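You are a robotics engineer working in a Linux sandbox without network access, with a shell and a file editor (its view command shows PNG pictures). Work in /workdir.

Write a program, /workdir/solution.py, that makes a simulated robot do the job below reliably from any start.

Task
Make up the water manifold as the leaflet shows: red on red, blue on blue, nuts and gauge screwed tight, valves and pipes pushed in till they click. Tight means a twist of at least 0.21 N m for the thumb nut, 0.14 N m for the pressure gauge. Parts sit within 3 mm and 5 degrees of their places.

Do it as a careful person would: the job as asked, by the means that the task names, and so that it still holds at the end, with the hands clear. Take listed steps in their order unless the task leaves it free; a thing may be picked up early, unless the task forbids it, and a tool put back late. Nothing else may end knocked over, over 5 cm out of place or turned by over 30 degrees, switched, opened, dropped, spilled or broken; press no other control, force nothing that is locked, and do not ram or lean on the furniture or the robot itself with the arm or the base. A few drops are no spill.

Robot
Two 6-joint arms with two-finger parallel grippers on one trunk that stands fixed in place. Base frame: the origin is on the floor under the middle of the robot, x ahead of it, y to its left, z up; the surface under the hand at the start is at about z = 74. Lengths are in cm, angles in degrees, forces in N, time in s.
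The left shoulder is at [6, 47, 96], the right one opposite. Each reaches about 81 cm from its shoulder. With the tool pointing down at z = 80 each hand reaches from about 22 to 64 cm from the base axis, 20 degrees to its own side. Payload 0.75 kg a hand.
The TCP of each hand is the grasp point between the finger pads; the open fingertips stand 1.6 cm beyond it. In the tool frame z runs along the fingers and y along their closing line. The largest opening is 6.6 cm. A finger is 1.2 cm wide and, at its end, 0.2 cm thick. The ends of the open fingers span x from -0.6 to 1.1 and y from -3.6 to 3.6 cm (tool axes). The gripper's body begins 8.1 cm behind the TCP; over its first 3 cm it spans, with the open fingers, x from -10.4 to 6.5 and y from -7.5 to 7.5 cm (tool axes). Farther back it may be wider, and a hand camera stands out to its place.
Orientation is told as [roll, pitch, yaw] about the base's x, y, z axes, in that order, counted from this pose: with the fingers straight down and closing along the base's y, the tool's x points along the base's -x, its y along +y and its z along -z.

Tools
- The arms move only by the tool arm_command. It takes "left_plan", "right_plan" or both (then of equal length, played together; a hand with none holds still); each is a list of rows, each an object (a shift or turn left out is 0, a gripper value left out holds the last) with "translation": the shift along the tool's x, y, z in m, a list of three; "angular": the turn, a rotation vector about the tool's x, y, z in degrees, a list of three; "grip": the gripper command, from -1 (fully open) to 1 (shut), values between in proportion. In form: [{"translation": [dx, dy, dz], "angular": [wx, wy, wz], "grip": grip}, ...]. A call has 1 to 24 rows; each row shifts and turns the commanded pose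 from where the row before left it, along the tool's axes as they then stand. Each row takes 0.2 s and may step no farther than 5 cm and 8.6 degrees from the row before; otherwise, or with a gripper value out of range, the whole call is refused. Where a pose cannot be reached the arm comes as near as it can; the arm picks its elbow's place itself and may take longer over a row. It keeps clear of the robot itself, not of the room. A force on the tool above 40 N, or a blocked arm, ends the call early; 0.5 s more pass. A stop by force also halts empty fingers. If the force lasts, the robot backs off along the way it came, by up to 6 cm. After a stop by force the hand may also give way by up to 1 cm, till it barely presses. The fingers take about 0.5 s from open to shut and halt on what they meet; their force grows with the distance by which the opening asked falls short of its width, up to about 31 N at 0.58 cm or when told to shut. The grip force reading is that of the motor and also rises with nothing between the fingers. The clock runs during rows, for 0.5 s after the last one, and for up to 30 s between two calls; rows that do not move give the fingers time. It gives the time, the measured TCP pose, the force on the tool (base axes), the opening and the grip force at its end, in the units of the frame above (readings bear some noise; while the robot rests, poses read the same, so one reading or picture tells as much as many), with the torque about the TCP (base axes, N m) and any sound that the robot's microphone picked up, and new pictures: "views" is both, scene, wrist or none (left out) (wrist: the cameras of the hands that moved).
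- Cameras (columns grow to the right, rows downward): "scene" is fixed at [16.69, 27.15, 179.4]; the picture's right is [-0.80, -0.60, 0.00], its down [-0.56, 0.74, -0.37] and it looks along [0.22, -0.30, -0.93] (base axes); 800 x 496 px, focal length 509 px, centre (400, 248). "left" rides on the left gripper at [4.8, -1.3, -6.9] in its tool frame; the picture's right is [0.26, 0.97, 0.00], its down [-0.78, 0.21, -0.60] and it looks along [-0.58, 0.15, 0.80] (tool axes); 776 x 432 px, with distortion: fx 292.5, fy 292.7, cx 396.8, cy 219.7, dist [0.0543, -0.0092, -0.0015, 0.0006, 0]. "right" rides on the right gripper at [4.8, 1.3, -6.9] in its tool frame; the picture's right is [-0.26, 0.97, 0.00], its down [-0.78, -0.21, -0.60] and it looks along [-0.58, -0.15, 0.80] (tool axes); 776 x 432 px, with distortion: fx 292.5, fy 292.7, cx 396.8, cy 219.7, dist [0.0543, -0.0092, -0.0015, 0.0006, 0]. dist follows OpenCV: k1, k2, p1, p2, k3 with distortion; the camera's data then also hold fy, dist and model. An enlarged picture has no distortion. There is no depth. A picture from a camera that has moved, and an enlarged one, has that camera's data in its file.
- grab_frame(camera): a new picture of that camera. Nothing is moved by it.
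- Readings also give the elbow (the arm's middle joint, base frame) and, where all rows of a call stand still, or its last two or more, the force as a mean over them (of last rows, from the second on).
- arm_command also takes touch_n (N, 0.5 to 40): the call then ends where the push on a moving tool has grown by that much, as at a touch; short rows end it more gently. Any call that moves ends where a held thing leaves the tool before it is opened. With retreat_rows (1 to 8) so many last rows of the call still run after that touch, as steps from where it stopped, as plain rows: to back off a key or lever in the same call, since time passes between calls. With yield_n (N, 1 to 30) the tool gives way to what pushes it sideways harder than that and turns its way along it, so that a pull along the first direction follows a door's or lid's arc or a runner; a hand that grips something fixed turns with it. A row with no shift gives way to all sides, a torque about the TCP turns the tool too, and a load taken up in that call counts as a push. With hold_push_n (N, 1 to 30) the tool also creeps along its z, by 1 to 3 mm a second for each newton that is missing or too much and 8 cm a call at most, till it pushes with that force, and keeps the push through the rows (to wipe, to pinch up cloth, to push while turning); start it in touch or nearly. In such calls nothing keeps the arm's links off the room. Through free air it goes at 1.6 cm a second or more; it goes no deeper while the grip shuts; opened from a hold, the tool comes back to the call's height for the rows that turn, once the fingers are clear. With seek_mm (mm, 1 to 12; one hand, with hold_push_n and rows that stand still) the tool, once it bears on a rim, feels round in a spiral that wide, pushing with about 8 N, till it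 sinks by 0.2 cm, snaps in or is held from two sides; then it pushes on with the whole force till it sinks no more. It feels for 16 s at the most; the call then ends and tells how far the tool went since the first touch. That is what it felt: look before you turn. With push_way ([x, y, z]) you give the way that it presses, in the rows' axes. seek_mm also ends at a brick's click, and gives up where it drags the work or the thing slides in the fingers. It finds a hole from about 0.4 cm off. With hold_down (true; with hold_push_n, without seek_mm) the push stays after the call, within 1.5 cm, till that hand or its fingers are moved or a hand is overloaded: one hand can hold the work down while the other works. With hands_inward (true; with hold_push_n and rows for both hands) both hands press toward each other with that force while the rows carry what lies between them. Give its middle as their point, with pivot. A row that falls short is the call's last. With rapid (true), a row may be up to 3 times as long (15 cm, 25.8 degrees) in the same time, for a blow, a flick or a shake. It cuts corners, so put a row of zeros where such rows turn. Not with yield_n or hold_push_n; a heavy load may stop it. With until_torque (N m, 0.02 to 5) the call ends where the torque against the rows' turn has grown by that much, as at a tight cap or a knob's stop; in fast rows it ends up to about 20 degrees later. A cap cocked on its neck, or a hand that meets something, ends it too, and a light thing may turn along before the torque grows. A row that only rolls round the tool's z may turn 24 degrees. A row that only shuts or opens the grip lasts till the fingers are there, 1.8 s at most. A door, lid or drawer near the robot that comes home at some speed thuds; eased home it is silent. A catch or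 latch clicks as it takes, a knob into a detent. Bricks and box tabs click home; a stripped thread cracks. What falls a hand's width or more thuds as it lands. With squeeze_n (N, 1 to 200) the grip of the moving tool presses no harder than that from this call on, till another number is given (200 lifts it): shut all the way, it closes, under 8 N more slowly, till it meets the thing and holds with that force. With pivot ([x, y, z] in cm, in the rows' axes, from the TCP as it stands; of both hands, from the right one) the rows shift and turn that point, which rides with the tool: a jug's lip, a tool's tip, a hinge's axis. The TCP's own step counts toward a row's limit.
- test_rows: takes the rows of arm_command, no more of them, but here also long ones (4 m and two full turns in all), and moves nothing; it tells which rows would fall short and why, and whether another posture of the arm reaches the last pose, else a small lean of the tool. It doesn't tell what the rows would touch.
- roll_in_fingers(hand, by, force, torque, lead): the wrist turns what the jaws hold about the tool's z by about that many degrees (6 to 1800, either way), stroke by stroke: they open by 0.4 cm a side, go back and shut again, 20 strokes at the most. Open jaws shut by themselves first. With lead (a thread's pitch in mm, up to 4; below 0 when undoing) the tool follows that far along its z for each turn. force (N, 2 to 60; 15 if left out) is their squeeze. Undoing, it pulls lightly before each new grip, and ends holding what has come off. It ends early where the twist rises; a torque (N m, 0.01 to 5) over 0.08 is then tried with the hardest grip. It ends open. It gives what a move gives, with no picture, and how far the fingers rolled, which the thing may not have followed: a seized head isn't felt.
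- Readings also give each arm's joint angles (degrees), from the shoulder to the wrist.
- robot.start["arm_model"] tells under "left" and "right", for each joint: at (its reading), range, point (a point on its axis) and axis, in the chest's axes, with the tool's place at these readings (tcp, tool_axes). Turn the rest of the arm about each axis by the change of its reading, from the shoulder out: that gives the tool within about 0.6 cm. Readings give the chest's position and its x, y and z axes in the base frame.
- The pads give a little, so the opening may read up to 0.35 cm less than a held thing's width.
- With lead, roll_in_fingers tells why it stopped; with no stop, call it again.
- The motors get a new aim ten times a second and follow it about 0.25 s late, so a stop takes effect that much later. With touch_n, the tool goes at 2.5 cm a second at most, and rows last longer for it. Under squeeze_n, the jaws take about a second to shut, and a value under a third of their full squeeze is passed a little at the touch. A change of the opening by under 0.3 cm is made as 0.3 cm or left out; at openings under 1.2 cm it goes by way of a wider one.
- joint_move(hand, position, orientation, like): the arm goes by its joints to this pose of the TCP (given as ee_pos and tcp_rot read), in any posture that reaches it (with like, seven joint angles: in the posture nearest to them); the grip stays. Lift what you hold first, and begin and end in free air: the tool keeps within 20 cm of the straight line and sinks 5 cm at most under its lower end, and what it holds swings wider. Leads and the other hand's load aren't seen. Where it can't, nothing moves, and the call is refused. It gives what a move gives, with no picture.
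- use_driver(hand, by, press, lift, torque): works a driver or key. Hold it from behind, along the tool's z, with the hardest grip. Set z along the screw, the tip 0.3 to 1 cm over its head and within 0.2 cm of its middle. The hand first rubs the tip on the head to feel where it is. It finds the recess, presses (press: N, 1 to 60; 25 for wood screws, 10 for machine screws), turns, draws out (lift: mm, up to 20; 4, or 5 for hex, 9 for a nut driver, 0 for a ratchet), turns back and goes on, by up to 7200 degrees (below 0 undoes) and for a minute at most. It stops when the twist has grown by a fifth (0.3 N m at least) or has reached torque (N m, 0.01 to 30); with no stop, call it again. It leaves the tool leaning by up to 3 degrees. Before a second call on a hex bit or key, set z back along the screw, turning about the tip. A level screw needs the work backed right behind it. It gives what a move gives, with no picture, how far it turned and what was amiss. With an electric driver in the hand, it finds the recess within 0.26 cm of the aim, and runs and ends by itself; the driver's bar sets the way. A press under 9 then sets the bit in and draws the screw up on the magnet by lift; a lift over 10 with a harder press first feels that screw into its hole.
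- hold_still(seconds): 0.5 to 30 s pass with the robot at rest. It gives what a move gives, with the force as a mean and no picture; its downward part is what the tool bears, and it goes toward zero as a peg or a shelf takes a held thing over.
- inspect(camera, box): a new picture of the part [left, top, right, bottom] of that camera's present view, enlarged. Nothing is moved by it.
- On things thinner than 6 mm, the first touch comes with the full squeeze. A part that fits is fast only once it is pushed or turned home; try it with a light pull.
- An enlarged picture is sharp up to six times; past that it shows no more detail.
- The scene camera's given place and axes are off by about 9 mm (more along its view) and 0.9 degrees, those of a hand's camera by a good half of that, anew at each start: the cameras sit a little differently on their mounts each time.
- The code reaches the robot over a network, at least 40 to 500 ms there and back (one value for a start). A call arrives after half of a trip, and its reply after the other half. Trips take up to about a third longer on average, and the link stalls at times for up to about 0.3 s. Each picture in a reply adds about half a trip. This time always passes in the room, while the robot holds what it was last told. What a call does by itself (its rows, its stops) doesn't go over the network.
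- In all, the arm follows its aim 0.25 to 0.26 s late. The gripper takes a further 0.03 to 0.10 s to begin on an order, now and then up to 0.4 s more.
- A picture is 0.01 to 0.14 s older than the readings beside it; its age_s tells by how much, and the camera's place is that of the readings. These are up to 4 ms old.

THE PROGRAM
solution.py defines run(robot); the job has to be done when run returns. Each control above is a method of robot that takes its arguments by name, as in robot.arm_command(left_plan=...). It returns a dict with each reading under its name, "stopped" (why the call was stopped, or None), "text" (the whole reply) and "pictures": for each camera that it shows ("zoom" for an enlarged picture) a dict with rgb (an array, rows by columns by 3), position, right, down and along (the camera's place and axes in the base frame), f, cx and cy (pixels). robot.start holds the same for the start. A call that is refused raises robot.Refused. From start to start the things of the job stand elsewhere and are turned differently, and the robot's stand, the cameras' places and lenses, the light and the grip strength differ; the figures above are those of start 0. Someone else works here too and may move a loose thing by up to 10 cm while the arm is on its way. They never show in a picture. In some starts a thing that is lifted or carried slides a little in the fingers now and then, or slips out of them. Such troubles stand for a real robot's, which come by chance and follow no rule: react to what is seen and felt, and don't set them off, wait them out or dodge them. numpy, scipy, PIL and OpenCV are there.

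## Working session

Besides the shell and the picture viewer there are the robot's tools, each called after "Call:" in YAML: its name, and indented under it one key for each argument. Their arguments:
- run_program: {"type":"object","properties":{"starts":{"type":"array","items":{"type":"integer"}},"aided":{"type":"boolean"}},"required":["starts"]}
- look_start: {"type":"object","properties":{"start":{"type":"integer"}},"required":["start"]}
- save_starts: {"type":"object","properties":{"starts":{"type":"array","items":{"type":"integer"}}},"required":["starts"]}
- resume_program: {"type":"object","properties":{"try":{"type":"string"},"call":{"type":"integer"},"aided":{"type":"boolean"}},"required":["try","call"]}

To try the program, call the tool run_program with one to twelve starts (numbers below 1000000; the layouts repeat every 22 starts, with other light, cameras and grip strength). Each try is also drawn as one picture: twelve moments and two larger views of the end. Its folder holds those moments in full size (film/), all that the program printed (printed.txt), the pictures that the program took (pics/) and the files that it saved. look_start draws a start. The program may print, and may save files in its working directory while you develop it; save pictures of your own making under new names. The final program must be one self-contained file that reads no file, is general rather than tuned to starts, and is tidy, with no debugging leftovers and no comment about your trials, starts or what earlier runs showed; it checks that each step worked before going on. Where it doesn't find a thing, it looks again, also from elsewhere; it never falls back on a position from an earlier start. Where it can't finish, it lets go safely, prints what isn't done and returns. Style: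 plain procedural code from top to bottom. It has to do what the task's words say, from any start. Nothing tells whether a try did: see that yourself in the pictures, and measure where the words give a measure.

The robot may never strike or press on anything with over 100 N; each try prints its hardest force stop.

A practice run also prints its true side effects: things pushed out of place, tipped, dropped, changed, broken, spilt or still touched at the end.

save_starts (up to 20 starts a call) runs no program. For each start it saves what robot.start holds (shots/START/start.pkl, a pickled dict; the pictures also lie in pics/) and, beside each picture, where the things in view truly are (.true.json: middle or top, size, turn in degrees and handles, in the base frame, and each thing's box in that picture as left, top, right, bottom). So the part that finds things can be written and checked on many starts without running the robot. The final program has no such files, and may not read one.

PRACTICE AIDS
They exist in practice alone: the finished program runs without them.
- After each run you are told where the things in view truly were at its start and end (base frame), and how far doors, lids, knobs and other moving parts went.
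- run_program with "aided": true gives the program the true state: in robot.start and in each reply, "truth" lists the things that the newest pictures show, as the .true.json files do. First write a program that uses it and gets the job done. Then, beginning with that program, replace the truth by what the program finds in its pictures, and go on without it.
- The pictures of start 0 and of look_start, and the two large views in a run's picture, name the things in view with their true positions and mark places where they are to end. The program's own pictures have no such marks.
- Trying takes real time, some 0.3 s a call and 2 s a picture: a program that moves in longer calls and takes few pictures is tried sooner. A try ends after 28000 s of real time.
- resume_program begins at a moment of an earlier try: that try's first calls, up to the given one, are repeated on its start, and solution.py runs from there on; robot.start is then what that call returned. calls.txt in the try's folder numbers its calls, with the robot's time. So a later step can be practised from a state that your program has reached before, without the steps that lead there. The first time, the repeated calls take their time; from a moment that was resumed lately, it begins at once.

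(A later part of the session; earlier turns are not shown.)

```bash
cd /workdir && cat src/c_rays.py src/d_parts.py
```

```text
# ---------------------------------------------------------------- solid models

WOOD, RED, BLUE, BRASS, COPPER, WHITE, BLACK, STEEL, HOLE, BORE, HAND, SILVER, PAPER, ANY = range(14)
ALONG_X, ALONG_Y = turn(Y * 90), turn(X * -90)


def lathe(profile, at=(0, 0, 0), axes=np.eye(3)):
    """A solid of revolution from rows (radius, height, material of the surface up to the next row)."""
    return 'lathe', pose(at, axes), profile


def prism(outline, bottom, top, material, at=(0, 0, 0), axes=np.eye(3), top_outline=None):
    low = np.c_[outline, [bottom] * len(outline)]
    high = np.c_[outline if top_outline is None else top_outline, [top] * len(outline)]
    return 'prism', pose(at, axes), (low, high, material)


def rectangle(x, y):
    return [(x[0], y[0]), (x[1], y[0]), (x[1], y[1]), (x[0], y[1])]


def box(x, y, z, material):
    return prism(rectangle(x, y), *z, material)


def polygon(sides, radius, phase=0.0):
    angles = np.radians(phase + np.arange(sides) * 360 / sides)
    return radius * np.c_[np.cos(angles), np.sin(angles)]


def steps(length, spacing=0.12):
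    count = max(2, int(length / spacing + 0.37))
    return (np.arange(count) + 0.5) / count


def make_shape(solids):
    """Turns solids into surfaces for casting rays and into points along their sharp edges."""
    bands, planes, materials, edges, corners = [], [], [], [np.zeros((0, 6))], []
    for kind, frame, data in solids:
        if kind == 'lathe':
            for (r0, z0, material), (r1, z1, _) in zip(data, data[1:]):
                bands.append([*frame[:3, 3], *frame[:3, 2], r0, z0, r1, z1 + 1e-4 * (z0 == z1), material])
            for radius, height, _ in data:
                corners += list(apply(frame, np.c_[polygon(4, radius * 1.42), [height] * 4]))
                if radius > 0:
                    angles = 2 * np.pi * steps(2 * np.pi * radius)
                    ring = np.c_[np.cos(angles), np.sin(angles), 0 * angles]
                    edges.append(np.c_[apply(frame, radius * ring + Z * height), np.cross(Z, ring) @ frame[:3, :3].T])
            continue
        low, high = apply(frame, data[0]), apply(frame, data[1])
        for starts, ends in ((low, np.roll(low, 1, 0)), (high, np.roll(high, 1, 0)), (low, high)):
            for a, b in zip(starts, ends):
                along = steps(norm(b - a))[:, None]
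                edges.append(np.c_[a + along * (b - a), np.tile(unit(b - a), (len(along), 1))])
        planes.append(np.unique(ConvexHull(np.r_[low, high]).equations.round(5), axis=0))
        materials.append(data[2])
        corners += [*low, *high]
    most = max([len(p) for p in planes], default=1)
    planes = np.array([np.resize(p, (most, 4)) for p in planes]).reshape(-1, most, 4)
    return Record(bands=np.array(bands).reshape(-1, 11), planes=planes, materials=np.array(materials, int),
                  edges=np.concatenate(edges), low=np.min(corners, 0), high=np.max(corners, 0))


def hit_shape(shape, eye, rays):
    """Distance to the first surface along each unit ray, in the shape's frame, and that surface's material."""
    distances = []
    if len(shape.bands):
        offset, axis = eye - shape.bands[:, :3], shape.bands[:, 3:6]
        r0, z0, r1, z1 = shape.bands[:, 6:10].T
        slope, height, climb = (r1 - r0) / (z1 - z0), (offset * axis).sum(1), rays @ axis.T
        radius = r0 + slope * (height - z0)
        a = 1 - climb ** 2 * (1 + slope ** 2)
        b = rays @ offset.T - climb * (height + slope * radius)
        root = np.sqrt(b * b - a * ((offset ** 2).sum(1) - height ** 2 - radius ** 2))
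        both = np.stack([(-b - root) / a, (root - b) / a])
        level = height + both * climb
        distances.append(np.where((both > 0) & ((level - z0) * (level - z1) <= 0), both, np.inf).min(0))
    if len(shape.planes):
        closing = np.einsum('kmi,ni->mnk', shape.planes[..., :3], rays, optimize=True)
        crossing = -(shape.planes[..., :3] @ eye + shape.planes[..., 3]).T[:, None] / closing
        enter = np.where(closing < 0, crossing, -np.inf).max(0)
        leave = np.where(closing >= 0, crossing, np.inf).min(0)
        distances.append(np.where((enter < leave) & (enter > 0), enter, np.inf))
    distances = np.concatenate(distances, 1)
    first = distances.argmin(1)
    return distances[np.arange(len(rays)), first], np.r_[shape.bands[:, 10].astype(int), shape.materials][first]


def cast(things, eye, rays):
    """Distance, material and index of the first thing along each unit ray from the eye."""
    distance, material, owner = np.full(len(rays), np.inf), np.full(len(rays), ANY), np.full(len(rays), -1)
    with np.errstate(divide='ignore', invalid='ignore'):
        for index, thing in enumerate(things):
            local_eye, local = apply(inverse(thing.pose), eye), thing.pose[:3, :3].T @ rays.T
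            a, b = (thing.shape.low - local_eye)[:, None] / local, (thing.shape.high - local_eye)[:, None] / local
            enter, leave = np.minimum(a, b).max(0), np.maximum(a, b).min(0)
            near = np.flatnonzero((enter <= leave) & (leave > 0) & (enter < distance))
            if len(near):
                found, surface = hit_shape(thing.shape, local_eye, local.T[near])
                nearer = found < distance[near]
                near = near[nearer]
                distance[near], material[near], owner[near] = found[nearer], surface[nearer], index
    return distance, material, owner


def outline_points(thing, eye):
    """Points and tangents along a thing's sharp edges and along the silhouettes of its cylinders."""
    local_eye, rows = apply(inverse(thing.pose), eye), [thing.shape.edges]
    for band in thing.shape.bands:
        centre, axis, (r0, z0, r1, z1) = band[:3], band[3:6], band[6:10]
        across = local_eye - centre - axis * ((local_eye - centre) @ axis)
        away = norm(across)
        if r0 == r1 and away > r0 * 1.05:
            along = (z0 + steps(abs(z1 - z0)) * (z1 - z0))[:, None] * axis + centre
            for side in (-1, 1):
                out = (across * r0 + side * np.sqrt(away ** 2 - r0 ** 2) * np.cross(axis, across)) / away ** 2
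                rows.append(np.c_[along + r0 * out, np.tile(axis, (len(along), 1))])
    rows = np.concatenate(rows)
    return apply(thing.pose, rows[:, :3]), rows[:, 3:] @ thing.pose[:3, :3].T


# ---------------------------------------------------------------- the kit and the hand

TABLE, TRAY_HEIGHT, BOARD_HEIGHT = 74.0, 2.4, 2.0
STUD_X, ROW_Y, STUD_TOP, BLOCK_HEIGHT = 12.8, 5.5, 8.7, 4.1
PORT_X, GAUGE_X, PORT_TOP, GAUGE_PORT_TOP, VALVE_TOP, SOCKET_DEPTH = (-2.9, 2.9, 8.7), -8.7, 6.0, 5.2, 7.6, 2.0
SIDE = {RED: -1, BLUE: 1}
SUNK = {'valve': 2.0, 'pipe': 2.1, 'gauge': 1.0}
BASES = ('board', 'tray', 'leaflet')
TIGHT = {'nut': 0.21, 'gauge': 0.14}
NAMES = {RED: 'red ', BLUE: 'blue ', None: ''}


def socket(bottom, top, at=(0, 0, 0)):
    return lathe([(1.2, bottom, BRASS), (1.2, top - 0.55, SILVER), (1.27, top - 0.55, SILVER), (1.27, top - 0.12, SILVER),
                  (1.2, top - 0.12, BRASS), (1.2, top, BRASS), (0.95, top, BRASS), (0.8, top - 0.15, BORE),
                  (0.8, top - SOCKET_DEPTH, BORE), (0, top - SOCKET_DEPTH, BORE)], at)


def dark_hole(radius, x, y, top):
    return lathe([(radius, top + 0.01, HOLE), (0, top + 0.01, HOLE)], (x, y, 0))


def board_solids(_):
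    top = BOARD_HEIGHT
    solids = [box((-16.5, 16.5), (-10, 10), (0, top), WOOD)]
    solids += [box((-10, 10), (side * 3.125, side * 7.875), (top, top + 0.02), colour) for colour, side in SIDE.items()]
    for x in (-STUD_X, STUD_X):
        solids += [lathe([(0.35, top, ANY), (0.35, STUD_TOP - 1.35, STEEL), (0.38, STUD_TOP - 1.3, STEEL),
                          (0.38, STUD_TOP - 0.2, STEEL), (0.27, STUD_TOP, STEEL), (0, STUD_TOP, STEEL)], (x, 0, 0)),
                   prism(polygon(6, 0.68), top, top + 0.6, ANY, (x, 0, 0))]
        for y in (-ROW_Y, ROW_Y):
            for side in (-1, 1):
                solids += [box((x - 1.52, x + 1.52), (y + side * 1.67, y + side * 2.0), (top, top + 0.94), BLACK),
                           box((x + side * 1.18, x + side * 1.52), (y - 2.0, y + 2.0), (top, top + 0.94), BLACK)]
    return solids


def header_solids(colour):
    axis = (0, 0, 2.6)
    solids = [lathe([(1.2, -11.75, COPPER), (1.2, 11.75, COPPER)], axis, ALONG_X),
              lathe([(1.1, 13.85, colour), (1.1, 16.1, colour), (0, 16.1, colour)], axis, ALONG_X),
              prism(polygon(6, 1.25, 30), -14.7, -13.85, BRASS, axis, ALONG_X)]
    for x in (-STUD_X, STUD_X):
        solids += [box((x - 1.06, x + 1.06), (-1.55, 1.55), (0, BLOCK_HEIGHT), colour),
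                   lathe([(0.3, BLOCK_HEIGHT, colour), (0.3, 4.6, colour), (0.15, 4.8, colour), (0, 4.8, colour)], (x, 0, 0))]
    solids += [socket(3.2, PORT_TOP, (x, 0, 0)) for x in PORT_X]
    if colour == RED:
        return solids + [prism(polygon(6, 1.1, 30), 3.4, 5.1, BRASS, (GAUGE_X, 0, 0))]
    top = GAUGE_PORT_TOP
    return solids + [lathe([(1.07, 3.2, BRASS), (1.07, top, BRASS), (0.77, top, BRASS), (0.65, top - 0.12, BORE),
                            (0.65, top - 1.2, BORE), (0, top - 1.2, BORE)], (GAUGE_X, 0, 0))]


def valve_solids(colour):
    return [lathe([(0, 0, COPPER), (0.75, 0, COPPER), (0.75, 2.0, COPPER)]), prism(polygon(6, 1.2), 2.0, 3.2, BRASS),
            lathe([(1.2, 3.2, BRASS), (1.2, 3.64, colour), (1.2, 4.55, BRASS)]), socket(4.55, VALVE_TOP),
            box((-0.6, 0.6), (-2.42, -1.95), (2.68, 5.9), colour),
            lathe([(0.3, -1.95, BRASS), (0.3, -1.1, BRASS)], (0, 0, 3.9), ALONG_Y)]


def pipe_solids(colour):
    return [lathe([(0, 0, colour), (0.75, 0, colour), (0.75, 8.86, WHITE), (0.92, 8.86, WHITE), (0.92, 10, WHITE), (0, 10, WHITE)])]


def nut_solids(_):
    return [lathe([(0.42, 0, BRASS), (0.85, 0, BRASS), (0.85, 0.5, BLACK), (1.54, 0.5, BLACK), (1.54, 1.55, BLACK),
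                   (1.42, 1.7, BLACK), (0, 1.7, BLACK)]), dark_hole(0.42, 0, 0, -0.02)]


def bar_solids(_):
    holes = ((0.4, -ROW_Y), (0.46, 0), (0.4, ROW_Y))
    return [box((-1.2, 1.2), (-6.8, 6.8), (0, 1.2), STEEL)] + [dark_hole(r, 0, y, top) for r, y in holes for top in (-0.02, 1.2)]


def gauge_solids(_):
    return [lathe([(0, 0, BRASS), (0.58, 0, BRASS), (0.58, 1.0, BRASS), (0.8, 1.0, BRASS), (0.8, 2.2, BLACK),
                   (2.4, 2.2, BLACK), (2.4, 4.15, BLACK), (2.18, 4.25, WHITE), (0, 4.25, WHITE)])]


def tray_slots(colour):
    """Where a tray holds its parts, seen from its header's place: kind, pose, and whether it is a hole."""
    side, top = SIDE[colour], TRAY_HEIGHT
    slots = [('header', flat_pose(0, 0, top), False), ('bar', flat_pose(7.7, side * 11.5, top), False),
             ('nut', flat_pose(14, side * 9, top), False)]
    for x in (-12, -5.5, 1):
        slots += [('valve', flat_pose(x, side * 17, 0.4, -90), True), ('pipe', flat_pose(x, side * 10, 0.3), True)]
    return slots + [('gauge', flat_pose(14, side * 17, top - 1.0), True)] * (colour == BLUE)


def tray_solids(colour):
    holes = [dark_hole(0.65 if kind == 'gauge' else 0.85, *slot[:2, 3], TRAY_HEIGHT)
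             for kind, slot, hole in tray_slots(colour) if hole]
    return [box((-16.2, 16.8), (SIDE[colour] * -2.7, SIDE[colour] * 20.2), (0, TRAY_HEIGHT), WOOD)] + holes


def leaflet_solids(_):
    return [prism(rectangle((0, 19), (-21, 21)), 0, 26, PAPER, top_outline=rectangle((15.3, 15.6), (-21, 21)))]


def table_solids(_):
    return [box((20, 110), (-85, 85), (-3, 0), WOOD)]


# A finger's cross-sections from its tip back: z, its least and greatest x, and its inner and outer face.
FINGER = np.array([(1.6, -0.16, 0.82, 0, 0.15), (-3.2, -1.89, 1.82, 0.46, 2.1), (-3.8, -2.1, 2.2, 0.52, 2.2),
                   (-4.6, -2.4, 3.0, 0.6, 2.6), (-5.9, -2.7, 3.0, 0.7, 2.6), (-8.1, -2.3, 2.5, 0.7, 2.6)])
PAD = np.array([0.2, 0, 0.7])


def finger_solids(side, tip_material=HAND):
    outlines = [rectangle(row[1:3], side * row[3:]) for row in FINGER]
    return [prism(outlines[i], FINGER[i, 0], FINGER[i + 1, 0], HAND if i else tip_material, top_outline=outlines[i + 1])
            for i in range(len(FINGER) - 1)]


SOLIDS = {'board': board_solids, 'header': header_solids, 'valve': valve_solids, 'pipe': pipe_solids, 'nut': nut_solids,
          'bar': bar_solids, 'gauge': gauge_solids, 'tray': tray_solids, 'leaflet': leaflet_solids, 'table': table_solids,
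          'finger': finger_solids, 'fingertip': lambda side: finger_solids(side, BLACK)}


@cache
def shape_of(kind, colour):
    return make_shape(SOLIDS[kind](colour))


def make_thing(kind, colour=None, at=np.eye(4)):
    """A thing in the room. It rests on its base, if it has one, and moves with that."""
    return Record(kind=kind, colour=colour, shape=shape_of(kind, colour), pose=at, attitude=np.eye(3), base=None,
                  depth=0.0, seat=None, lost=False)


def name_of(thing):
    return NAMES[thing.colour] + thing.kind


def centre_of(thing):
    return apply(thing.pose, (thing.shape.low + thing.shape.high) / 2)


def root_of(thing):
    return thing if thing.base is None else root_of(thing.base)


def is_lost(thing):
    return thing.lost or (thing.base is not None and is_lost(thing.base))


def lift_off(thing):
    """Notes that a thing no longer rests where it did."""
    if thing.seat:
        thing.seat.part, thing.seat.fast, thing.seat.done = None, False, False
    thing.base, thing.seat = None, None


def lose(thing):
    lift_off(thing)
    thing.lost = True


def come_to_rest(part, place):
    """Notes on what a part rests, how deep in it, and which way up."""
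    part.base, part.depth, part.attitude, part.seat = place.base, place.depth, part.pose[:3, :3], place.seat
    if place.seat:
        place.seat.part = part


def of_kind(job, kind):
    return [thing for thing in job.things if thing.kind == kind]


def index_of(things, thing):
    return next(index for index, other in enumerate(things) if other is thing)


def without(things, left_out):
    return [thing for thing in things if not any(thing is other for other in left_out)]
```

```bash
cd /workdir && cat src/e_fit.py src/g_room.py
```

```text
# ---------------------------------------------------------------- fitting models to pictures

# For each material: its usual colour, and how much its lightness and its two hues vary (on a log scale).
LOOKS = {WOOD: ((186, 157, 121), (0.28, 0.04, 0.05)), RED: ((190, 60, 58), (0.3, 0.2, 0.1)),
         BLUE: ((60, 98, 180), (0.3, 0.13, 0.13)), BRASS: ((160, 120, 45), (0.45, 0.11, 0.2)),
         COPPER: ((172, 95, 55), (0.4, 0.16, 0.13)), WHITE: ((235, 235, 232), (0.22, 0.04, 0.04)),
         BLACK: ((50, 49, 48), (0.3, 0.05, 0.05)), STEEL: ((175, 173, 170), (0.4, 0.05, 0.05)),
         HOLE: ((50, 38, 27), (0.33, 0.1, 0.1)), BORE: ((72, 42, 8), (0.3, 0.13, 0.2)),
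         HAND: ((50, 50, 50), (0.3, 0.05, 0.05)), SILVER: ((200, 190, 175), (0.35, 0.06, 0.08)),
         PAPER: ((188, 182, 172), (0.3, 0.04, 0.05)), ANY: ((186, 157, 121), (0.5, 0.2, 0.2))}
MODEL_FLAW = 0.025


def colour_features(rgb):
    """Lightness and two hues on a log scale, so that an edge looks alike in any light."""
    mix = np.array([[1 / 3, 1 / 3, 1 / 3], [1, -1, 0], [0, 1, -1]], np.float32)
    return np.log(np.asarray(rgb, np.float32) + 25) @ mix.T


COLOUR = colour_features([LOOKS[m][0] for m in sorted(LOOKS)])
SPREAD = np.array([LOOKS[m][1] for m in sorted(LOOKS)])


def make_view(picture):
    """A pinhole view of a picture that the robot sent."""
    rgb, f, cx, cy = picture['rgb'], picture['f'], picture['cx'], picture['cy']
    valid = np.ones(rgb.shape[:2], np.uint8)
    if picture.get('dist') is not None:
        real = np.array([[f, 0, cx - 0.5], [0, picture.get('fy', f), cy - 0.5], [0, 0, 1]])
        ideal = np.array([[f, 0, cx - 0.5], [0, f, cy - 0.5], [0, 0, 1]])
        maps = cv2.initUndistortRectifyMap(real, np.array(picture['dist']), None, ideal, rgb.shape[1::-1], cv2.CV_32FC1)
        rgb = cv2.remap(rgb, *maps, cv2.INTER_LINEAR, borderMode=cv2.BORDER_REPLICATE)
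        valid = cv2.remap(valid, *maps, cv2.INTER_NEAREST)
    axes = Rotation.from_matrix(np.c_[picture['right'], picture['down'], picture['along']]).as_matrix()
    return Record(rgb=rgb, features=colour_features(rgb), f=f, centre=np.array([cx - 0.5, cy - 0.5]),
                  pose=pose(picture['position'], axes), valid=valid)


def project(view, points):
    local = apply(inverse(view.pose), points)
    return view.centre + view.f * local[..., :2] / np.maximum(local[..., 2:], 1e-3)


def pixel_rays(view, pixels):
    return unit(np.c_[(pixels - view.centre) / view.f, np.ones(len(pixels))]) @ view.pose[:3, :3].T


def in_view(view, pixels, margin=3):
    size = np.array(view.valid.shape[::-1])
    inside = ((pixels >= margin) & (pixels < size - margin)).all(-1)
    cell = np.clip(pixels, 0, size - 1).astype(int)
    return inside & (view.valid[cell[..., 1], cell[..., 0]] > 0)


def look_up(image, pixels):
    grid = np.ascontiguousarray(pixels, np.float32)
    return cv2.remap(image, grid, None, cv2.INTER_LINEAR, borderMode=cv2.BORDER_REPLICATE)


def visible_edges(view, group, others, most=1500, spacing=2.5):
    """Where the group's models say that one material meets another in the view, and how that edge should look."""
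    eye, things = view.pose[:3, 3], list(group) + list(others)
    outlines = [outline_points(thing, eye) for thing in group]
    points, tangents = (np.concatenate(rows) for rows in zip(*outlines))
    owner = np.repeat(np.arange(len(group)), [len(rows[0]) for rows in outlines])
    pixels = project(view, points)
    along = project(view, points + 0.12 * tangents) - pixels
    length = norm(along, axis=1) + 1e-9
    normals = np.c_[along[:, 1], -along[:, 0]] / length[:, None]
    share = np.minimum(length / spacing, 1) * in_view(view, pixels) * ((points - eye) @ view.pose[:3, 2] > 2)
    weight = np.bincount(owner, share, len(group))[owner] + 100
    share *= np.minimum(4 * most / weight ** 0.6 / max((share / weight ** 0.6).sum(), 1e-3), 1)
    keep = np.flatnonzero(np.diff(np.floor(np.cumsum(share)), prepend=0) > 0)

    def beside(offset):
        both = np.r_[pixels[keep] + offset * normals[keep], pixels[keep] - offset * normals[keep]]
        return [values.reshape(2, -1) for values in cast(things, eye, pixel_rays(view, both))]

    distance, sides, hit = beside(0.25)
    away = norm(points[keep] - eye, axis=1)
    good = (sides[0] != sides[1]) & (sides != HAND).all(0) & (hit == owner[keep]).any(0)
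    good &= np.abs(distance.min(0) - away) < 0.15 + np.sqrt(away / view.f)
    keep, sides = keep[good], sides[:, good]
    good = (beside(1.8)[1] == sides).all(0)
    keep, sides = keep[good], sides[:, good]
    step = COLOUR[sides[0]] - COLOUR[sides[1]]
    weights = step / (SPREAD[sides[0]] ** 2 + SPREAD[sides[1]] ** 2 + np.array([0.1, 0.05, 0.05]) ** 2)
    contrast = (weights * step).sum(1)
    good = contrast > 1.5
    keep, weights = keep[good], weights[good] / contrast[good, None]
    return Record(points=points[keep], pixels=pixels[keep], normals=normals[keep], weights=weights.astype(np.float32),
                  owner=owner[keep], index=keep, sides=sides[:, good])


def pixel_motion(view, points, frame):
    """How far each point moves in the picture for a unit of each shift and turn about the frame."""
    local = apply(inverse(view.pose), points)
    by_point = np.zeros((len(points), 2, 3))
    by_point[:, 0, 0] = by_point[:, 1, 1] = 1
    by_point[:, :, 2] = -local[:, :2] / local[:, 2:]
    by_point = by_point * (view.f / local[:, 2, None, None]) @ view.pose[:3, :3].T
    turns = [np.radians(np.cross(axis, points - frame[:3, 3])) for axis in frame[:3, :3].T]
    return np.concatenate([by_point @ frame[:3, :3], by_point @ np.stack(turns, 2)], 2)


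def gradient_images(view, pixels, margin, blur):
    """The smoothed colour gradients around the pixels, scaled so that a full step reads 1, and their corner."""
    low = np.maximum(pixels.min(0) - margin, 0).astype(int)
    high = (pixels.max(0) + margin + 2).astype(int)
    smooth = cv2.GaussianBlur(view.features[low[1]:high[1], low[0]:high[0]], (0, 0), blur)
    scale = 2.5 * np.hypot(blur, 0.9) / 2
    return [cv2.Sobel(smooth, cv2.CV_32F, *order, ksize=1, scale=scale) for order in ((1, 0), (0, 1))], low


def edge_strength(gradients, corner, pixels, normals, weights):
    """How much the picture looks like the expected edge at pixels (edges by trials by 2)."""
    across = sum(look_up(image, pixels - corner) * normals[:, axis, None, None].astype(np.float32)
                 for axis, image in enumerate(gradients))
    return np.einsum('ntc,nc->nt', across, weights)


def search(view, edges, members, free):
    """The amount of a freedom that lays its things' edges best on the picture, by narrowing random trials."""
    chosen = np.flatnonzero(members[edges.owner])
    size = free.spread.shape[1]
    if len(chosen) < 12:
        return np.zeros(size)
    chosen = chosen[np.linspace(0, len(chosen) - 1, min(260, len(chosen))).astype(int)]
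    pixels, normals, weights = edges.pixels[chosen], edges.normals[chosen], edges.weights[chosen]
    motion = pixel_motion(view, edges.points[chosen], free.frame) @ free.spread
    random = np.random.default_rng(0)
    reach = np.sqrt(np.median((motion ** 2).sum((1, 2))))
    trials, blur = random.normal(size=(400 * size, size)), reach / 3.5
    trials[0] = 0
    while True:
        blur = max(blur, 1.0)
        gradients, corner = gradient_images(view, pixels, 3 * reach + 8, blur)
        moved = pixels[:, None] + np.einsum('nij,tj->nti', motion, trials, optimize=True)
        strength = edge_strength(gradients, corner, moved, normals, weights)
        score = np.clip(strength, -0.15, 0.6).mean(0) - 0.004 * (trials ** 2).sum(1)
        best = trials[np.argsort(-score)[:25]]
        if blur <= 1.0:
            return best[0]
        blur /= 1.45
        sharpness = np.einsum('nij,nik->jk', motion, motion) / len(motion) / (0.7 * blur) ** 2 + 5 * np.eye(size)
        trials = np.r_[best, np.repeat(best, 24, 0) + random.multivariate_normal(np.zeros(size), inverse(sharpness), 600)]


def edge_offsets(view, edges, reach):
    """For each edge point, the offsets along its normal at which the picture has such an edge, and their strengths."""
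    offsets = np.arange(-reach - 0.5, reach + 0.6, 0.5)
    gradients, corner = gradient_images(view, edges.pixels, reach + 6, 0.8)
    line = edges.pixels[:, None] + offsets[None, :, None] * edges.normals[:, None]
    strength = edge_strength(gradients, corner, line, edges.normals, edges.weights)
    before, middle, after = strength[:, :-2], strength[:, 1:-1], strength[:, 2:]
    peak = (middle >= before) & (middle > after) & (middle > 0.2)
    fine = 0.25 * (before - after) / np.minimum(before - 2 * middle + after, -1e-6)
    return offsets[1:-1] + np.where(peak, fine, 0), np.where(peak, np.minimum(middle, 0.8), 0)


def freedom(things, frame, spread):
    """Things that may move as one body; spread holds the likely shifts and turns about the frame."""
    spread = np.diag(spread) if np.ndim(spread) == 1 else spread
    return Record(things=things, frame=frame, spread=spread[:, spread.any(0)])


def fit(view, things, freedoms, others=(), wide=(), most=1500):
    """Moves the things within their freedoms, the first outermost, till their edges fit the view.

    The freedoms listed in wide are searched first. The result tells each freedom's move and what stays uncertain
    of the first, and for each thing its pose, the number of its edge points in view and the share that was found.
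    """
    members = np.array([[any(thing is member for member in free.things) for thing in things] for free in freedoms])
    ends = np.cumsum([free.spread.shape[1] for free in freedoms])
    parts = [slice(end - free.spread.shape[1], end) for end, free in zip(ends, freedoms)]
    amount, normal = np.zeros(ends[-1]), np.eye(ends[-1])
    counts, found = np.zeros(len(things)), np.zeros(len(things))

    def placed():
        moves = [about(free.frame, free.spread @ amount[part]) for free, part in zip(freedoms, parts)]
        poses = np.array([thing.pose for thing in things])
        for move, inside in zip(moves[::-1], members[::-1]):
            poses[inside] = move @ poses[inside]
        return moves, poses

    def edges_now():
        return visible_edges(view, [Record(shape=thing.shape, pose=at) for thing, at in zip(things, placed()[1])], others, most)

    for index in wide:
        amount[parts[index]] = search(view, edges_now(), members[index], freedoms[index])
    for widths in ((3.0, 2.0, 1.5, 1.0), (1.5, 1.0, 0.8, 0.8)):
        edges = edges_now()
        if len(edges.points) < 12:
            break
        offsets, strengths = edge_offsets(view, edges, 2.5 * widths[0])
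        slope = np.zeros((len(offsets), len(amount)))
        for free, part, inside, move in zip(freedoms, parts, members[:, edges.owner], placed()[0]):
            frame = pose(apply(move, free.frame[:3, 3]), free.frame[:3, :3])
            motion = pixel_motion(view, edges.points[inside], frame) @ free.spread
            slope[inside, part] = np.einsum('ni,nij->nj', edges.normals[inside], motion)
        change = np.zeros(len(amount))
        flaw = MODEL_FLAW * view.f / norm(edges.points - view.pose[:3, 3], axis=1, keepdims=True)
        for width in np.hypot(np.repeat(widths, 2)[:, None, None], flaw):
            match = strengths * np.exp(-0.5 * ((offsets - (slope @ change)[:, None]) / width) ** 2)
            match /= (match.sum(1, keepdims=True) + 0.08) * (2 * width) ** 2
            normal = slope.T @ (slope * match.sum(1)[:, None]) + np.eye(len(amount))
            change = np.linalg.solve(normal, slope.T @ (match * offsets).sum(1) - amount)
        amount += change
        hit = ((np.abs(offsets - (slope @ change)[:, None]) < 1.2 + flaw) & (strengths > 0)).any(1)
        counts, found = np.bincount(edges.owner, minlength=len(things)), np.bincount(edges.owner, hit, len(things))
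    moves, poses = placed()
    spread = freedoms[0].spread
    return Record(moves=moves, poses=poses, counts=counts, shares=found / np.maximum(counts, 1), count=counts.sum(),
                  share=found.sum() / max(counts.sum(), 1), strain=norm(amount[parts[0]]),
                  covariance=spread @ inverse(normal)[parts[0], parts[0]] @ spread.T)


# ---------------------------------------------------------------- free space

CELL = 0.25
# The boxes of the gripper's body in the tool's frame: rail, camera, motor block and wrist.
HAND_BOXES = (((-2.2, 2.2), (-7.5, 7.5), (-9.3, -6.7)), ((2.2, 6.3), (-2.3, 2.3), (-8.7, -6.5)),
              ((-10.4, -2), (-2.4, 2.4), (-13, -8.7)), ((-3.2, 3.2), (-3.2, 3.2), (-23, -9.3)))


def box_corners(thing):
    return apply(thing.pose, list(product(*zip(thing.shape.low, thing.shape.high))))


def make_room(things):
    """The things' heights as seen from above and, at each level, how far each spot lies beside what is higher."""
    things = [thing for thing in things if thing.kind != 'table']
    corners = np.concatenate([box_corners(thing) for thing in things] or [np.zeros((1, 3))])
    origin = np.r_[corners.min(0)[:2] - 5, TABLE]
    tops = np.full(((corners.max(0) + 5 - origin)[:2] / CELL).astype(int), TABLE)
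    for thing in things:
        cells = ((box_corners(thing) - origin)[:, :2] / CELL).astype(int)
        x, y = np.mgrid[cells[:, 0].min():cells[:, 0].max() + 1, cells[:, 1].min():cells[:, 1].max() + 1].reshape(2, -1)
        eye = centre_of(thing) + Z * 400
        rays = unit(np.c_[origin[:2] + (np.c_[x, y] + 0.5) * CELL, np.full(len(x), eye[2] - 400)] - eye)
        tops[x, y] = np.maximum(tops[x, y], eye[2] + cast([thing], eye, rays)[0] * rays[:, 2])
    beside = [np.zeros(tops.shape, np.uint8)]
    for level in np.arange(TABLE, tops.max() + 2 * CELL, CELL):
        free = cv2.distanceTransform((tops < level + 0.05).astype(np.uint8), cv2.DIST_L2, 5)
        beside.append((np.clip(free, 0.5, 25) * 10 - 5).astype(np.uint8))
    return Record(origin=origin, tops=tops, beside=np.array(beside))


def top_at(room, points):
    cells = np.clip(((points[..., :2] - room.origin[:2]) / CELL).astype(int), 0, np.array(room.tops.shape) - 1)
    return room.tops[cells[..., 0], cells[..., 1]]


def clearance(room, points, radii=0.0):
    """The least sideways gap between balls at these points and the things in the room; 0 or less where they touch."""
    cells = (points - room.origin) / CELL
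    cells[..., 2] += 1 - radii / CELL
    x, y, z = (np.clip(cells[..., axis].astype(int), 0, size - 1) for axis, size in enumerate(np.roll(room.beside.shape, -1)))
    return (room.beside[z, x, y] * (CELL / 10) - radii).min(-1)


def spread_out(poses, points):
    """The points as they lie at each of the poses."""
    return points @ np.swapaxes(poses[:, :3, :3], 1, 2) + poses[:, None, :3, 3]


def finger_section(z):
    """The least and greatest x of a finger, and its inner and outer face, at these z."""
    return [np.interp(-z, -FINGER[:, 0], column) for column in FINGER[:, 1:].T]


@cache
def hand_balls():
    """Points all over the shut hand in the tool's frame, each with a radius and with the way it moves as the hand opens."""
    rows = []
    for z in np.r_[np.arange(1.6, -2.0, -0.5), np.arange(-2.2, -7.5, -0.9)]:
        x0, x1, inner, outer = finger_section(z)
        rows += [(x, side * y, z, max(0, -0.05 * z), side / 2) for x in np.linspace(x0, x1, 4) for y in (inner, outer) for side in (-1, 1)]
    for limits in HAND_BOXES:
        axes = [np.linspace(low + 0.3, high - 0.3, int((high - low) / 1.9) + 2) for low, high in limits]
        rows += [(*point, 0.8, 0) for point in product(*axes) if any(value in axis[[0, -1]] for value, axis in zip(point, axes))]
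    return np.array(rows)


def hand_clearance(room, tools, openings):
    """The gap between the room's things and the hand, at each of these tool poses."""
    balls = hand_balls()
    spread = tools[:, None, :3, 1] * np.reshape(openings, (-1, 1, 1)) * balls[:, 4:]
    return clearance(room, spread_out(tools, balls[:, :3]) + spread, balls[:, 3])


def arm_clearance(room, arm, tools, openings):
    """The gap between the room's things and the hand with its forearm."""
    wrists = tools[:, :3, 3] - HAND_LENGTH * tools[:, :3, 2]
    forearms = wrists[:, None] + unit(arm.shoulder - wrists)[:, None] * np.arange(0, 25, 4)[:, None]
    return np.minimum(hand_clearance(room, tools, openings), clearance(room, forearms, 3.5))


@cache
def skin_of(kind, colour):
    """Points all over a thing, in its own frame."""
    points = np.concatenate([outline_points(make_thing(kind, colour), eye)[0] for eye in 300 * np.eye(3)])
    return points[np.unique(np.round(points / 0.6), axis=0, return_index=True)[1]]
```

```bash
cd /workdir && cat src/h_hands.py
```

```text
# ---------------------------------------------------------------- where the hands truly are

OFFSETS, SAG, MOUNT, FRAME, LOCAL = slice(0, 6), slice(6, 8), slice(8, 14), slice(14, 20), slice(20, 26)
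ERROR_SPREAD = np.array([1.0, 1.0, 1.2, 2.8, 1.5, 2.8, 0.3, 0.5, 0.3, 0.3, 0.5, 0.35, 0.35, 0.35,
                         1.2, 1.2, 0.5, 0.2, 0.2, 0.6, 0.07, 0.07, 0.07, 0.15, 0.15, 0.15])
# For each joint: how far its friction holds it back, how much that scatters, and how much a load changes it (degrees).
PLAY, LAG_SCATTER = np.array([0.11, 1.15, 0.28, 0.12, 0.22, 0.12]), np.array([0.07, 0.12, 0.17, 0.12, 0.14, 0.13])
LAG_CHANGE = np.array([0.1, 1.2, 0.5, 0.2, 0.25, 0.1])
STIFFNESS = np.array([0.75, 2.3, 4.2, 1.36, 0.65, 0.18])  # N m per degree
TABLE_FRAME = pose((45, 0, TABLE))
OPEN, SEEN = 6.6, 0.45
FEET = {'header': [(-STUD_X, 0, 0), (STUD_X, 0, 0)], 'bar': [(0, -2, 0), (0, 2, 0)]}


class Setback(Exception):
    """A step did not work out."""


def read_pose(reply, name):
    return pose(reply[name + '_ee_pos'], Rotation.from_euler('xyz', reply[name + '_tcp_rot'], True).as_matrix() @ TOOL_DOWN)


def lag_doubt(share):
    return (share * LAG_CHANGE)[:, None, None] ** 2 * np.diag([1, 0.08])


def make_arm(start, name):
    """An arm: its readings, its commanded pose, its joints' friction and the errors of its readings."""
    shoulder, read = np.add(start['chest position'], start['arm_model'][name]['point'][1]), read_pose(start, name)
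    return Record(name=name, side=np.sign(shoulder[1]), shoulder=shoulder, read=read, command=read,
                  joints=backward(shoulder, read)[0], width=start[name + '_gripper_width'],
                  mount=inverse(read) @ make_view(start['pictures'][name]).pose,
                  bias=np.zeros(6), play=PLAY.copy(), lag_covariance=lag_doubt(1.0),
                  errors=np.zeros(len(ERROR_SPREAD)), covariance=np.diag(ERROR_SPREAD ** 2), held=None, hold=None,
                  has_bearings=False)


def joint_errors(joints, errors):
    """How far the joints stand from their readings: a fixed offset, and a sag that grows with the reach."""
    upper, forearm = np.sin(np.radians([joints[1] + UPPER_BEND, joints[1] + joints[2]]))
    return errors[OFFSETS] + np.r_[0, errors[SAG] * (1.5 * upper + forearm - 1.8, forearm - 1), 0, 0, 0]


def tool_at(arm, joints, errors):
    tool = forward(arm.shoulder, joints + joint_errors(joints, errors))[0]
    return about(TABLE_FRAME, errors[FRAME]) @ tool @ twist_pose(errors[LOCAL])


def tool_pose(arm):
    return tool_at(arm, arm.joints, arm.errors)


def camera_pose(arm, errors):
    return tool_at(arm, arm.joints, errors) @ arm.mount @ twist_pose(errors[MOUNT])


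def true_joints(arm, tools):
    """The true joint angles that bring the tool to these poses, and the reach that is left."""
    return backward(arm.shoulder, inverse(about(TABLE_FRAME, arm.errors[FRAME])) @ tools @ inverse(twist_pose(arm.errors[LOCAL])))


def joints_to_read(arm, tool):
    joints = true_joints(arm, tool)[0]
    return joints - joint_errors(joints, arm.errors)


def take_readings(job, reply):
    job.heard += str(reply.get('heard') or '')
    for arm in job.arms:
        arm.read, arm.width = read_pose(reply, arm.name), reply[arm.name + '_gripper_width']
        before, arm.joints = arm.joints, backward(arm.shoulder, arm.read)[0]
        fading = np.ones(len(arm.errors))
        fading[LOCAL] = np.exp(-norm(arm.joints - before) / 30)
        arm.errors = arm.errors * fading
        arm.covariance = arm.covariance * np.outer(fading, fading) + np.diag((1 - fading ** 2) * ERROR_SPREAD ** 2)
        if arm.held:
            arm.held.pose = tool_pose(arm) @ arm.hold


def learn_errors(arm, view, camera, frame, things, freedoms, others, wide):
    """Fits the things to a hand camera's view and corrects the arm's errors by it (a Kalman filter).

    camera gives that camera's pose among the things for any errors.
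    """
    view.pose = camera(arm.errors)
    nudged = [camera(arm.errors + 0.01 * nudge) @ inverse(view.pose) for nudge in np.eye(len(arm.errors))]
    slope = np.array([pose_twist(inverse(frame) @ move @ frame) / 0.01 for move in nudged]).T
    expected = slope @ arm.covariance @ slope.T
    unsure = bool((np.sqrt(np.diag(expected)) > np.repeat([0.2, 0.4], 3)).any())
    result = fit(view, things, [freedom(things, frame, np.linalg.cholesky(expected))] + freedoms, others, [0] * unsure + wide)
    result.good = result.count > 60 and result.share > SEEN
    if result.good:
        gain = arm.covariance @ slope.T @ inverse(expected)
        left = 0.9 * result.covariance + 0.1 * inverse(inverse(expected) + np.diag([1e2] * 3 + [25.0] * 3))
        arm.errors = arm.errors + gain @ pose_twist(inverse(frame) @ inverse(result.moves[0]) @ frame)
        arm.covariance = arm.covariance + gain @ (left - expected) @ gain.T
        view.pose = inverse(result.moves[0]) @ view.pose
    return result


def fingers_of(arm, tool, kind='finger'):
    return [make_thing(kind, side, tool @ pose(Y * side * arm.width / 2)) for side in (-1, 1)]


def hand_view(job, arm):
    return make_view(send(job, arm, [arm.command], views='wrist')['pictures'][arm.name])


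def calibrate_camera(job, arm):
    """Finds how the hand camera sits on its mount from the fingertips in its picture."""
    tips = fingers_of(arm, np.eye(4), 'fingertip')
    return learn_errors(arm, hand_view(job, arm), lambda errors: arm.mount @ twist_pose(errors[MOUNT]), np.eye(4),
                        tips, [], [], []).good


def standing(job):
    return [thing for thing in without(job.things, [arm.held for arm in job.arms]) if not is_lost(thing)]


def group_of(job, thing):
    """The thing and all that rests on it."""
    return [thing] + [member for other in job.things if other.base is thing for member in group_of(job, other)]


def room_without(job, thing):
    return make_room(without(standing(job), group_of(job, thing)))


def top_down(job):
    """The things on the table, each before those that rest on it."""
    return [member for thing in standing(job) if thing.base is None for member in group_of(job, thing) if member.kind != 'table']


def move_group(job, thing, move):
    for member in group_of(job, thing):
        member.pose = move @ member.pose


def slack_of(thing):
    """How far a thing may lie from where it was seen last: shifts and turns about its middle."""
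    if thing.kind in (*BASES, 'header', 'bar'):
        return np.array([0.25, 0.25, 0, 0, 0, 2.0 if thing.kind == 'bar' else 0.6])
    if thing.pose[2, 2] < 0.9:
        return np.array([0.3, 0.3, 0.1, 4.0, 4.0, 4.0])
    tilt = 0.8 * (thing.kind != 'nut')
    return np.array([0.25, 0.25, 0.1, tilt, tilt, 4.0 * (thing.kind == 'valve')])


def look(job, arm, focus=None, slack=None, member=None):
    """Takes a picture with the hand camera and corrects the hand's pose by it, and the place of the thing in focus.

    A member of its group may be corrected with it. Gives the view, and the share of the group's edges that were found.
    """
    view, things, tool = hand_view(job, arm), standing(job), tool_pose(arm)
    arm.covariance[LOCAL, LOCAL] += np.diag(ERROR_SPREAD[LOCAL] ** 2) / 3
    loose = top_down(job)
    freedoms = [freedom(group_of(job, thing), pose(centre_of(thing)), slack if thing is focus else 0.35 * slack_of(thing))
                for thing in loose]
    wide = [1 + index for index, thing in enumerate(loose) if thing is focus]
    result = learn_errors(arm, view, lambda errors: camera_pose(arm, errors), tool, things, freedoms,
                          fingers_of(arm, tool) + [arm.held] * bool(arm.held), wide)
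    if arm.held:
        arm.held.pose = tool_pose(arm) @ arm.hold
    debug('look', result.count, result.share, base_twist(tool, tool_pose(arm)))  #dbg
    snap(view, [Record(shape=t.shape, pose=inverse(result.moves[0]) @ p) for t, p in zip(things, result.poses)], fingers_of(arm, tool_pose(arm)) + [arm.held] * bool(arm.held))  #dbg
    if not (wide and result.good):
        return view, result.share * result.good
    shares = []
    for thing in [focus] + [member] * bool(member):
        group = [index_of(things, other) for other in group_of(job, thing)]
        count = result.counts[group].sum()
        shares.append(result.shares[group] @ result.counts[group] / count if count >= 15 else 0.0)
        found = inverse(result.moves[0]) @ result.poses[group[0]]
        debug('  focus', thing.kind, count, shares[-1], base_twist(thing.pose, found))  #dbg
        if min(shares) > SEEN:
            move_group(job, thing, found @ inverse(thing.pose))
    return view, shares[0]


def see_held(job, arm, view, slack=1.0):
    """Finds how the part sits between the fingers; gives the share of its edges that were found."""
    tool, part = tool_pose(arm), arm.held
    view.pose = camera_pose(arm, arm.errors)
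    spread = np.c_[np.diag([0.15, 0.03, 0.15, 0.5, 2.5, 0.5]), np.r_[0, 0, 0, 2.5 * arm.hold[:3, :3] @ GRIP[part.kind][2]]]
    spread = np.linalg.cholesky(spread @ spread.T) * slack
    result = fit(view, [part], [freedom([part], tool @ pose(PAD), spread)], standing(job) + fingers_of(arm, tool), [0])
    share = result.share * (result.count >= 15)
    debug('held', result.count, share, pose_twist(inverse(tool @ pose(PAD)) @ result.moves[0] @ tool @ pose(PAD)))  #dbg
    if share > SEEN:
        part.pose, arm.hold = result.poses[0], inverse(tool) @ result.poses[0]
    snap(view, [part], standing(job) + fingers_of(arm, tool), 'h')  #dbg
    return share


# ---------------------------------------------------------------- moving the hands

def forget_command(arm):
    """Goes on from the measured pose after the robot has changed the commanded one by itself."""
    arm.command, arm.bias, arm.lag_covariance = arm.read, np.zeros(6), lag_doubt(1.0)


def send(job, arm, commands, grip=None, **options):
    """Plays commanded poses as rows, till their end or a stop."""
    rows, poses = [], []
    for command in commands:
        twist = base_twist(arm.command, command)
        count = int(max(norm(twist[:3]) / 4.9, norm(twist[3:]) / 8.4)) + 1
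        for _ in range(count):
            before, arm.command = arm.command, twisted(arm.command, twist / count)
            step = pose_twist(inverse(before) @ arm.command)
            rows.append({'translation': (step[:3] / 100).tolist(), 'angular': step[3:].tolist()})
            poses.append(arm.command)
    if grip is not None:
        rows[0]['grip'] = grip
    for first in range(0, len(rows), 24):
        reply = job.robot.arm_command(**{arm.name + '_plan': rows[first:first + 24]}, **options)
        take_readings(job, reply)
        reply['short'] = bool(reply['stopped']) or any('out of reach' in key for key in reply)
        if reply['short']:
            forget_command(arm)
            break
    return reply


def joint_lag(arm):
    return backward(arm.shoulder, arm.command)[0] - arm.joints


def follow(job, arm, path, free=True, **options):
    """Moves through joint readings. Each joint is commanded ahead by as much as its friction holds it back."""
    start, way, commands = arm.joints, np.zeros(6), []
    for before, joints in zip([start, *path], path):
        way = np.clip(way + (joints - before) / 0.12, -1, 1)
        commands.append(forward(arm.shoulder, np.clip(joints + arm.bias + way * arm.play, JOINT_LOW, JOINT_HIGH))[0])
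    reply = send(job, arm, commands + commands[-1:], **options)
    arm.lag_covariance = arm.lag_covariance + lag_doubt(min(0.05 + np.abs(arm.joints - start).max() / 40, 1))
    if free and not reply['short']:
        learn_lag(arm, way)
    return reply


def learn_lag(arm, way):
    """Corrects each joint's sag and friction by how far it stayed behind its command (a Kalman filter)."""
    slope = np.c_[np.ones(6), way] * (np.abs(way) > 0.9)[:, None]
    across = np.einsum('jab,jb->ja', arm.lag_covariance, slope)
    gain = across / ((across * slope).sum(1) + LAG_SCATTER ** 2)[:, None]
    change = gain * (joint_lag(arm) - arm.bias - way * arm.play)[:, None]
    arm.bias, arm.play = arm.bias + change[:, 0], np.clip(arm.play + change[:, 1], 0.4 * PLAY, 2 * PLAY)
    arm.lag_covariance = arm.lag_covariance - gain[:, :, None] * across[:, None]


def eased(count):
    """Fractions of a way that start and end gently."""
    return 0.5 - 0.5 * np.cos(np.pi * np.arange(1, count + 1) / count)


def glide(job, arm, goal, step=1.5, **options):
    """Moves the tool along a straight line."""
    start = tool_pose(arm)
    twist = base_twist(start, goal)
    count = int(max(norm(twist[:3]) / step, norm(twist[3:]) / (3 * step))) + 1
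    return follow(job, arm, [joints_to_read(arm, twisted(start, twist * share)) for share in eased(count)], **options)


def miss_of(arm, goal):
    """How far the hand, or the foot of the part in it, is from a goal in cm; height and turn count for less."""
    tool, points = tool_pose(arm), apply(arm.hold, FEET.get(arm.held.kind, [(0, 0, 0)])) if arm.held else PAD[None]
    offsets = (apply(tool, points) - apply(goal, points)) * (1, 1, 0.4)
    return np.hypot(norm(offsets, axis=1).max(), gap(tool, goal)[1] / 15)


def settle(job, arm, goal, tolerance):
    """Glides to a goal and corrects what the readings show to be missing."""
    for _ in range(4):
        if miss_of(arm, goal) < tolerance:
            break
        glide(job, arm, goal)
        debug('  settle', miss_of(arm, goal), base_twist(goal, tool_pose(arm)))  #dbg


def grip_for(width):
    return float(np.clip(1 - 2 * width / OPEN, -1, 1))


def set_opening(job, arm, width, **options):
    return send(job, arm, [arm.command], grip=grip_for(width), **options)


def raised(arm, tool, rise):
    """The tool's pose so much higher, drawn in toward the shoulder as far as the reach asks."""
    wrist = tool[:3, 3] - HAND_LENGTH * tool[:3, 2] - arm.shoulder
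    allowed = np.sqrt(max(max(norm(wrist), 56) ** 2 - (wrist[2] + rise) ** 2, 400))
    return shifted(tool, np.r_[min(allowed - norm(wrist[:2]), 0) * unit(wrist[:2]), rise])


def load_clearance(room, arm, tools, opening):
    """The gap between the room's things and the hand with what it holds."""
    gaps = arm_clearance(room, arm, tools, opening)
    if arm.held:
        gaps = np.minimum(gaps, clearance(room, spread_out(tools @ arm.hold, skin_of(arm.held.kind, arm.held.colour)), 0.2))
    return gaps


def paced(path, tools):
    """A path of joint readings cut into rows that start and end gently."""
    lengths = np.r_[0, np.cumsum([max(np.divide(gap(a, b), (3.0, 7.5))) + 1e-6 for a, b in zip(tools, tools[1:])])]
    count = int(lengths[-1]) + 4
    speeds = np.minimum(np.minimum(np.arange(count), np.arange(count)[::-1]) + 0.5, 3)
    return np.array([np.interp(np.cumsum(speeds) / speeds.sum() * lengths[-1], lengths, column) for column in path.T]).T


def way_over(room, arm, goal):
    """The lowest way up, across and down to a tool pose that keeps well clear of the room's things."""
    start = tool_pose(arm)
    for height in max(start[2, 3], goal[2, 3]) + np.arange(0, 33, 3.0):
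        up, down = (np.unwrap([joints_to_read(arm, raised(arm, end, rise)) for rise in np.linspace(0, height - end[2, 3], 8)],
                              period=360, axis=0) for end in (start, goal))
        path = np.clip(np.r_[up, np.linspace(up[-1], down[-1], 40), down[::-1]], JOINT_LOW + 2, JOINT_HIGH - 2)
        tools = np.array([tool_at(arm, joints, arm.errors) for joints in path])
        gaps = load_clearance(room, arm, tools, arm.width)
        if load_clearance(room, arm, pose(Z * -2.0) @ tools[8:-8], arm.width).min() > 2.0 and gaps.min() > min(gaps[0], gaps[-1], 1) - 0.3:
            return paced(path, tools)
    raise Setback('no clear way for the arm was found')


def still_held(arm):
    if arm.held and arm.width < min(width_for(arm.held.kind, inverse(arm.hold)), GRIP[arm.held.kind][0]) - 0.6:
        part, arm.held = arm.held, None
        lose(part)
        raise Setback(f'the {name_of(part)} slipped out of the fingers')


def travel(job, arm, goal):
    room = make_room(standing(job))
    for _ in range(3):
        reply = follow(job, arm, way_over(room, arm, goal))
        still_held(arm)
        if not reply['short']:
            return
    raise Setback('the arm was stopped on its way')


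def parking_pose(arm):
    azimuth = 60 * arm.side
    return pose(arm.shoulder + turn(Z * azimuth) @ (18, 0, 5), tool_rotation(azimuth))


def park(job, arm):
    if gap(tool_pose(arm), parking_pose(arm))[0] > 6:
        travel(job, arm, parking_pose(arm))
```

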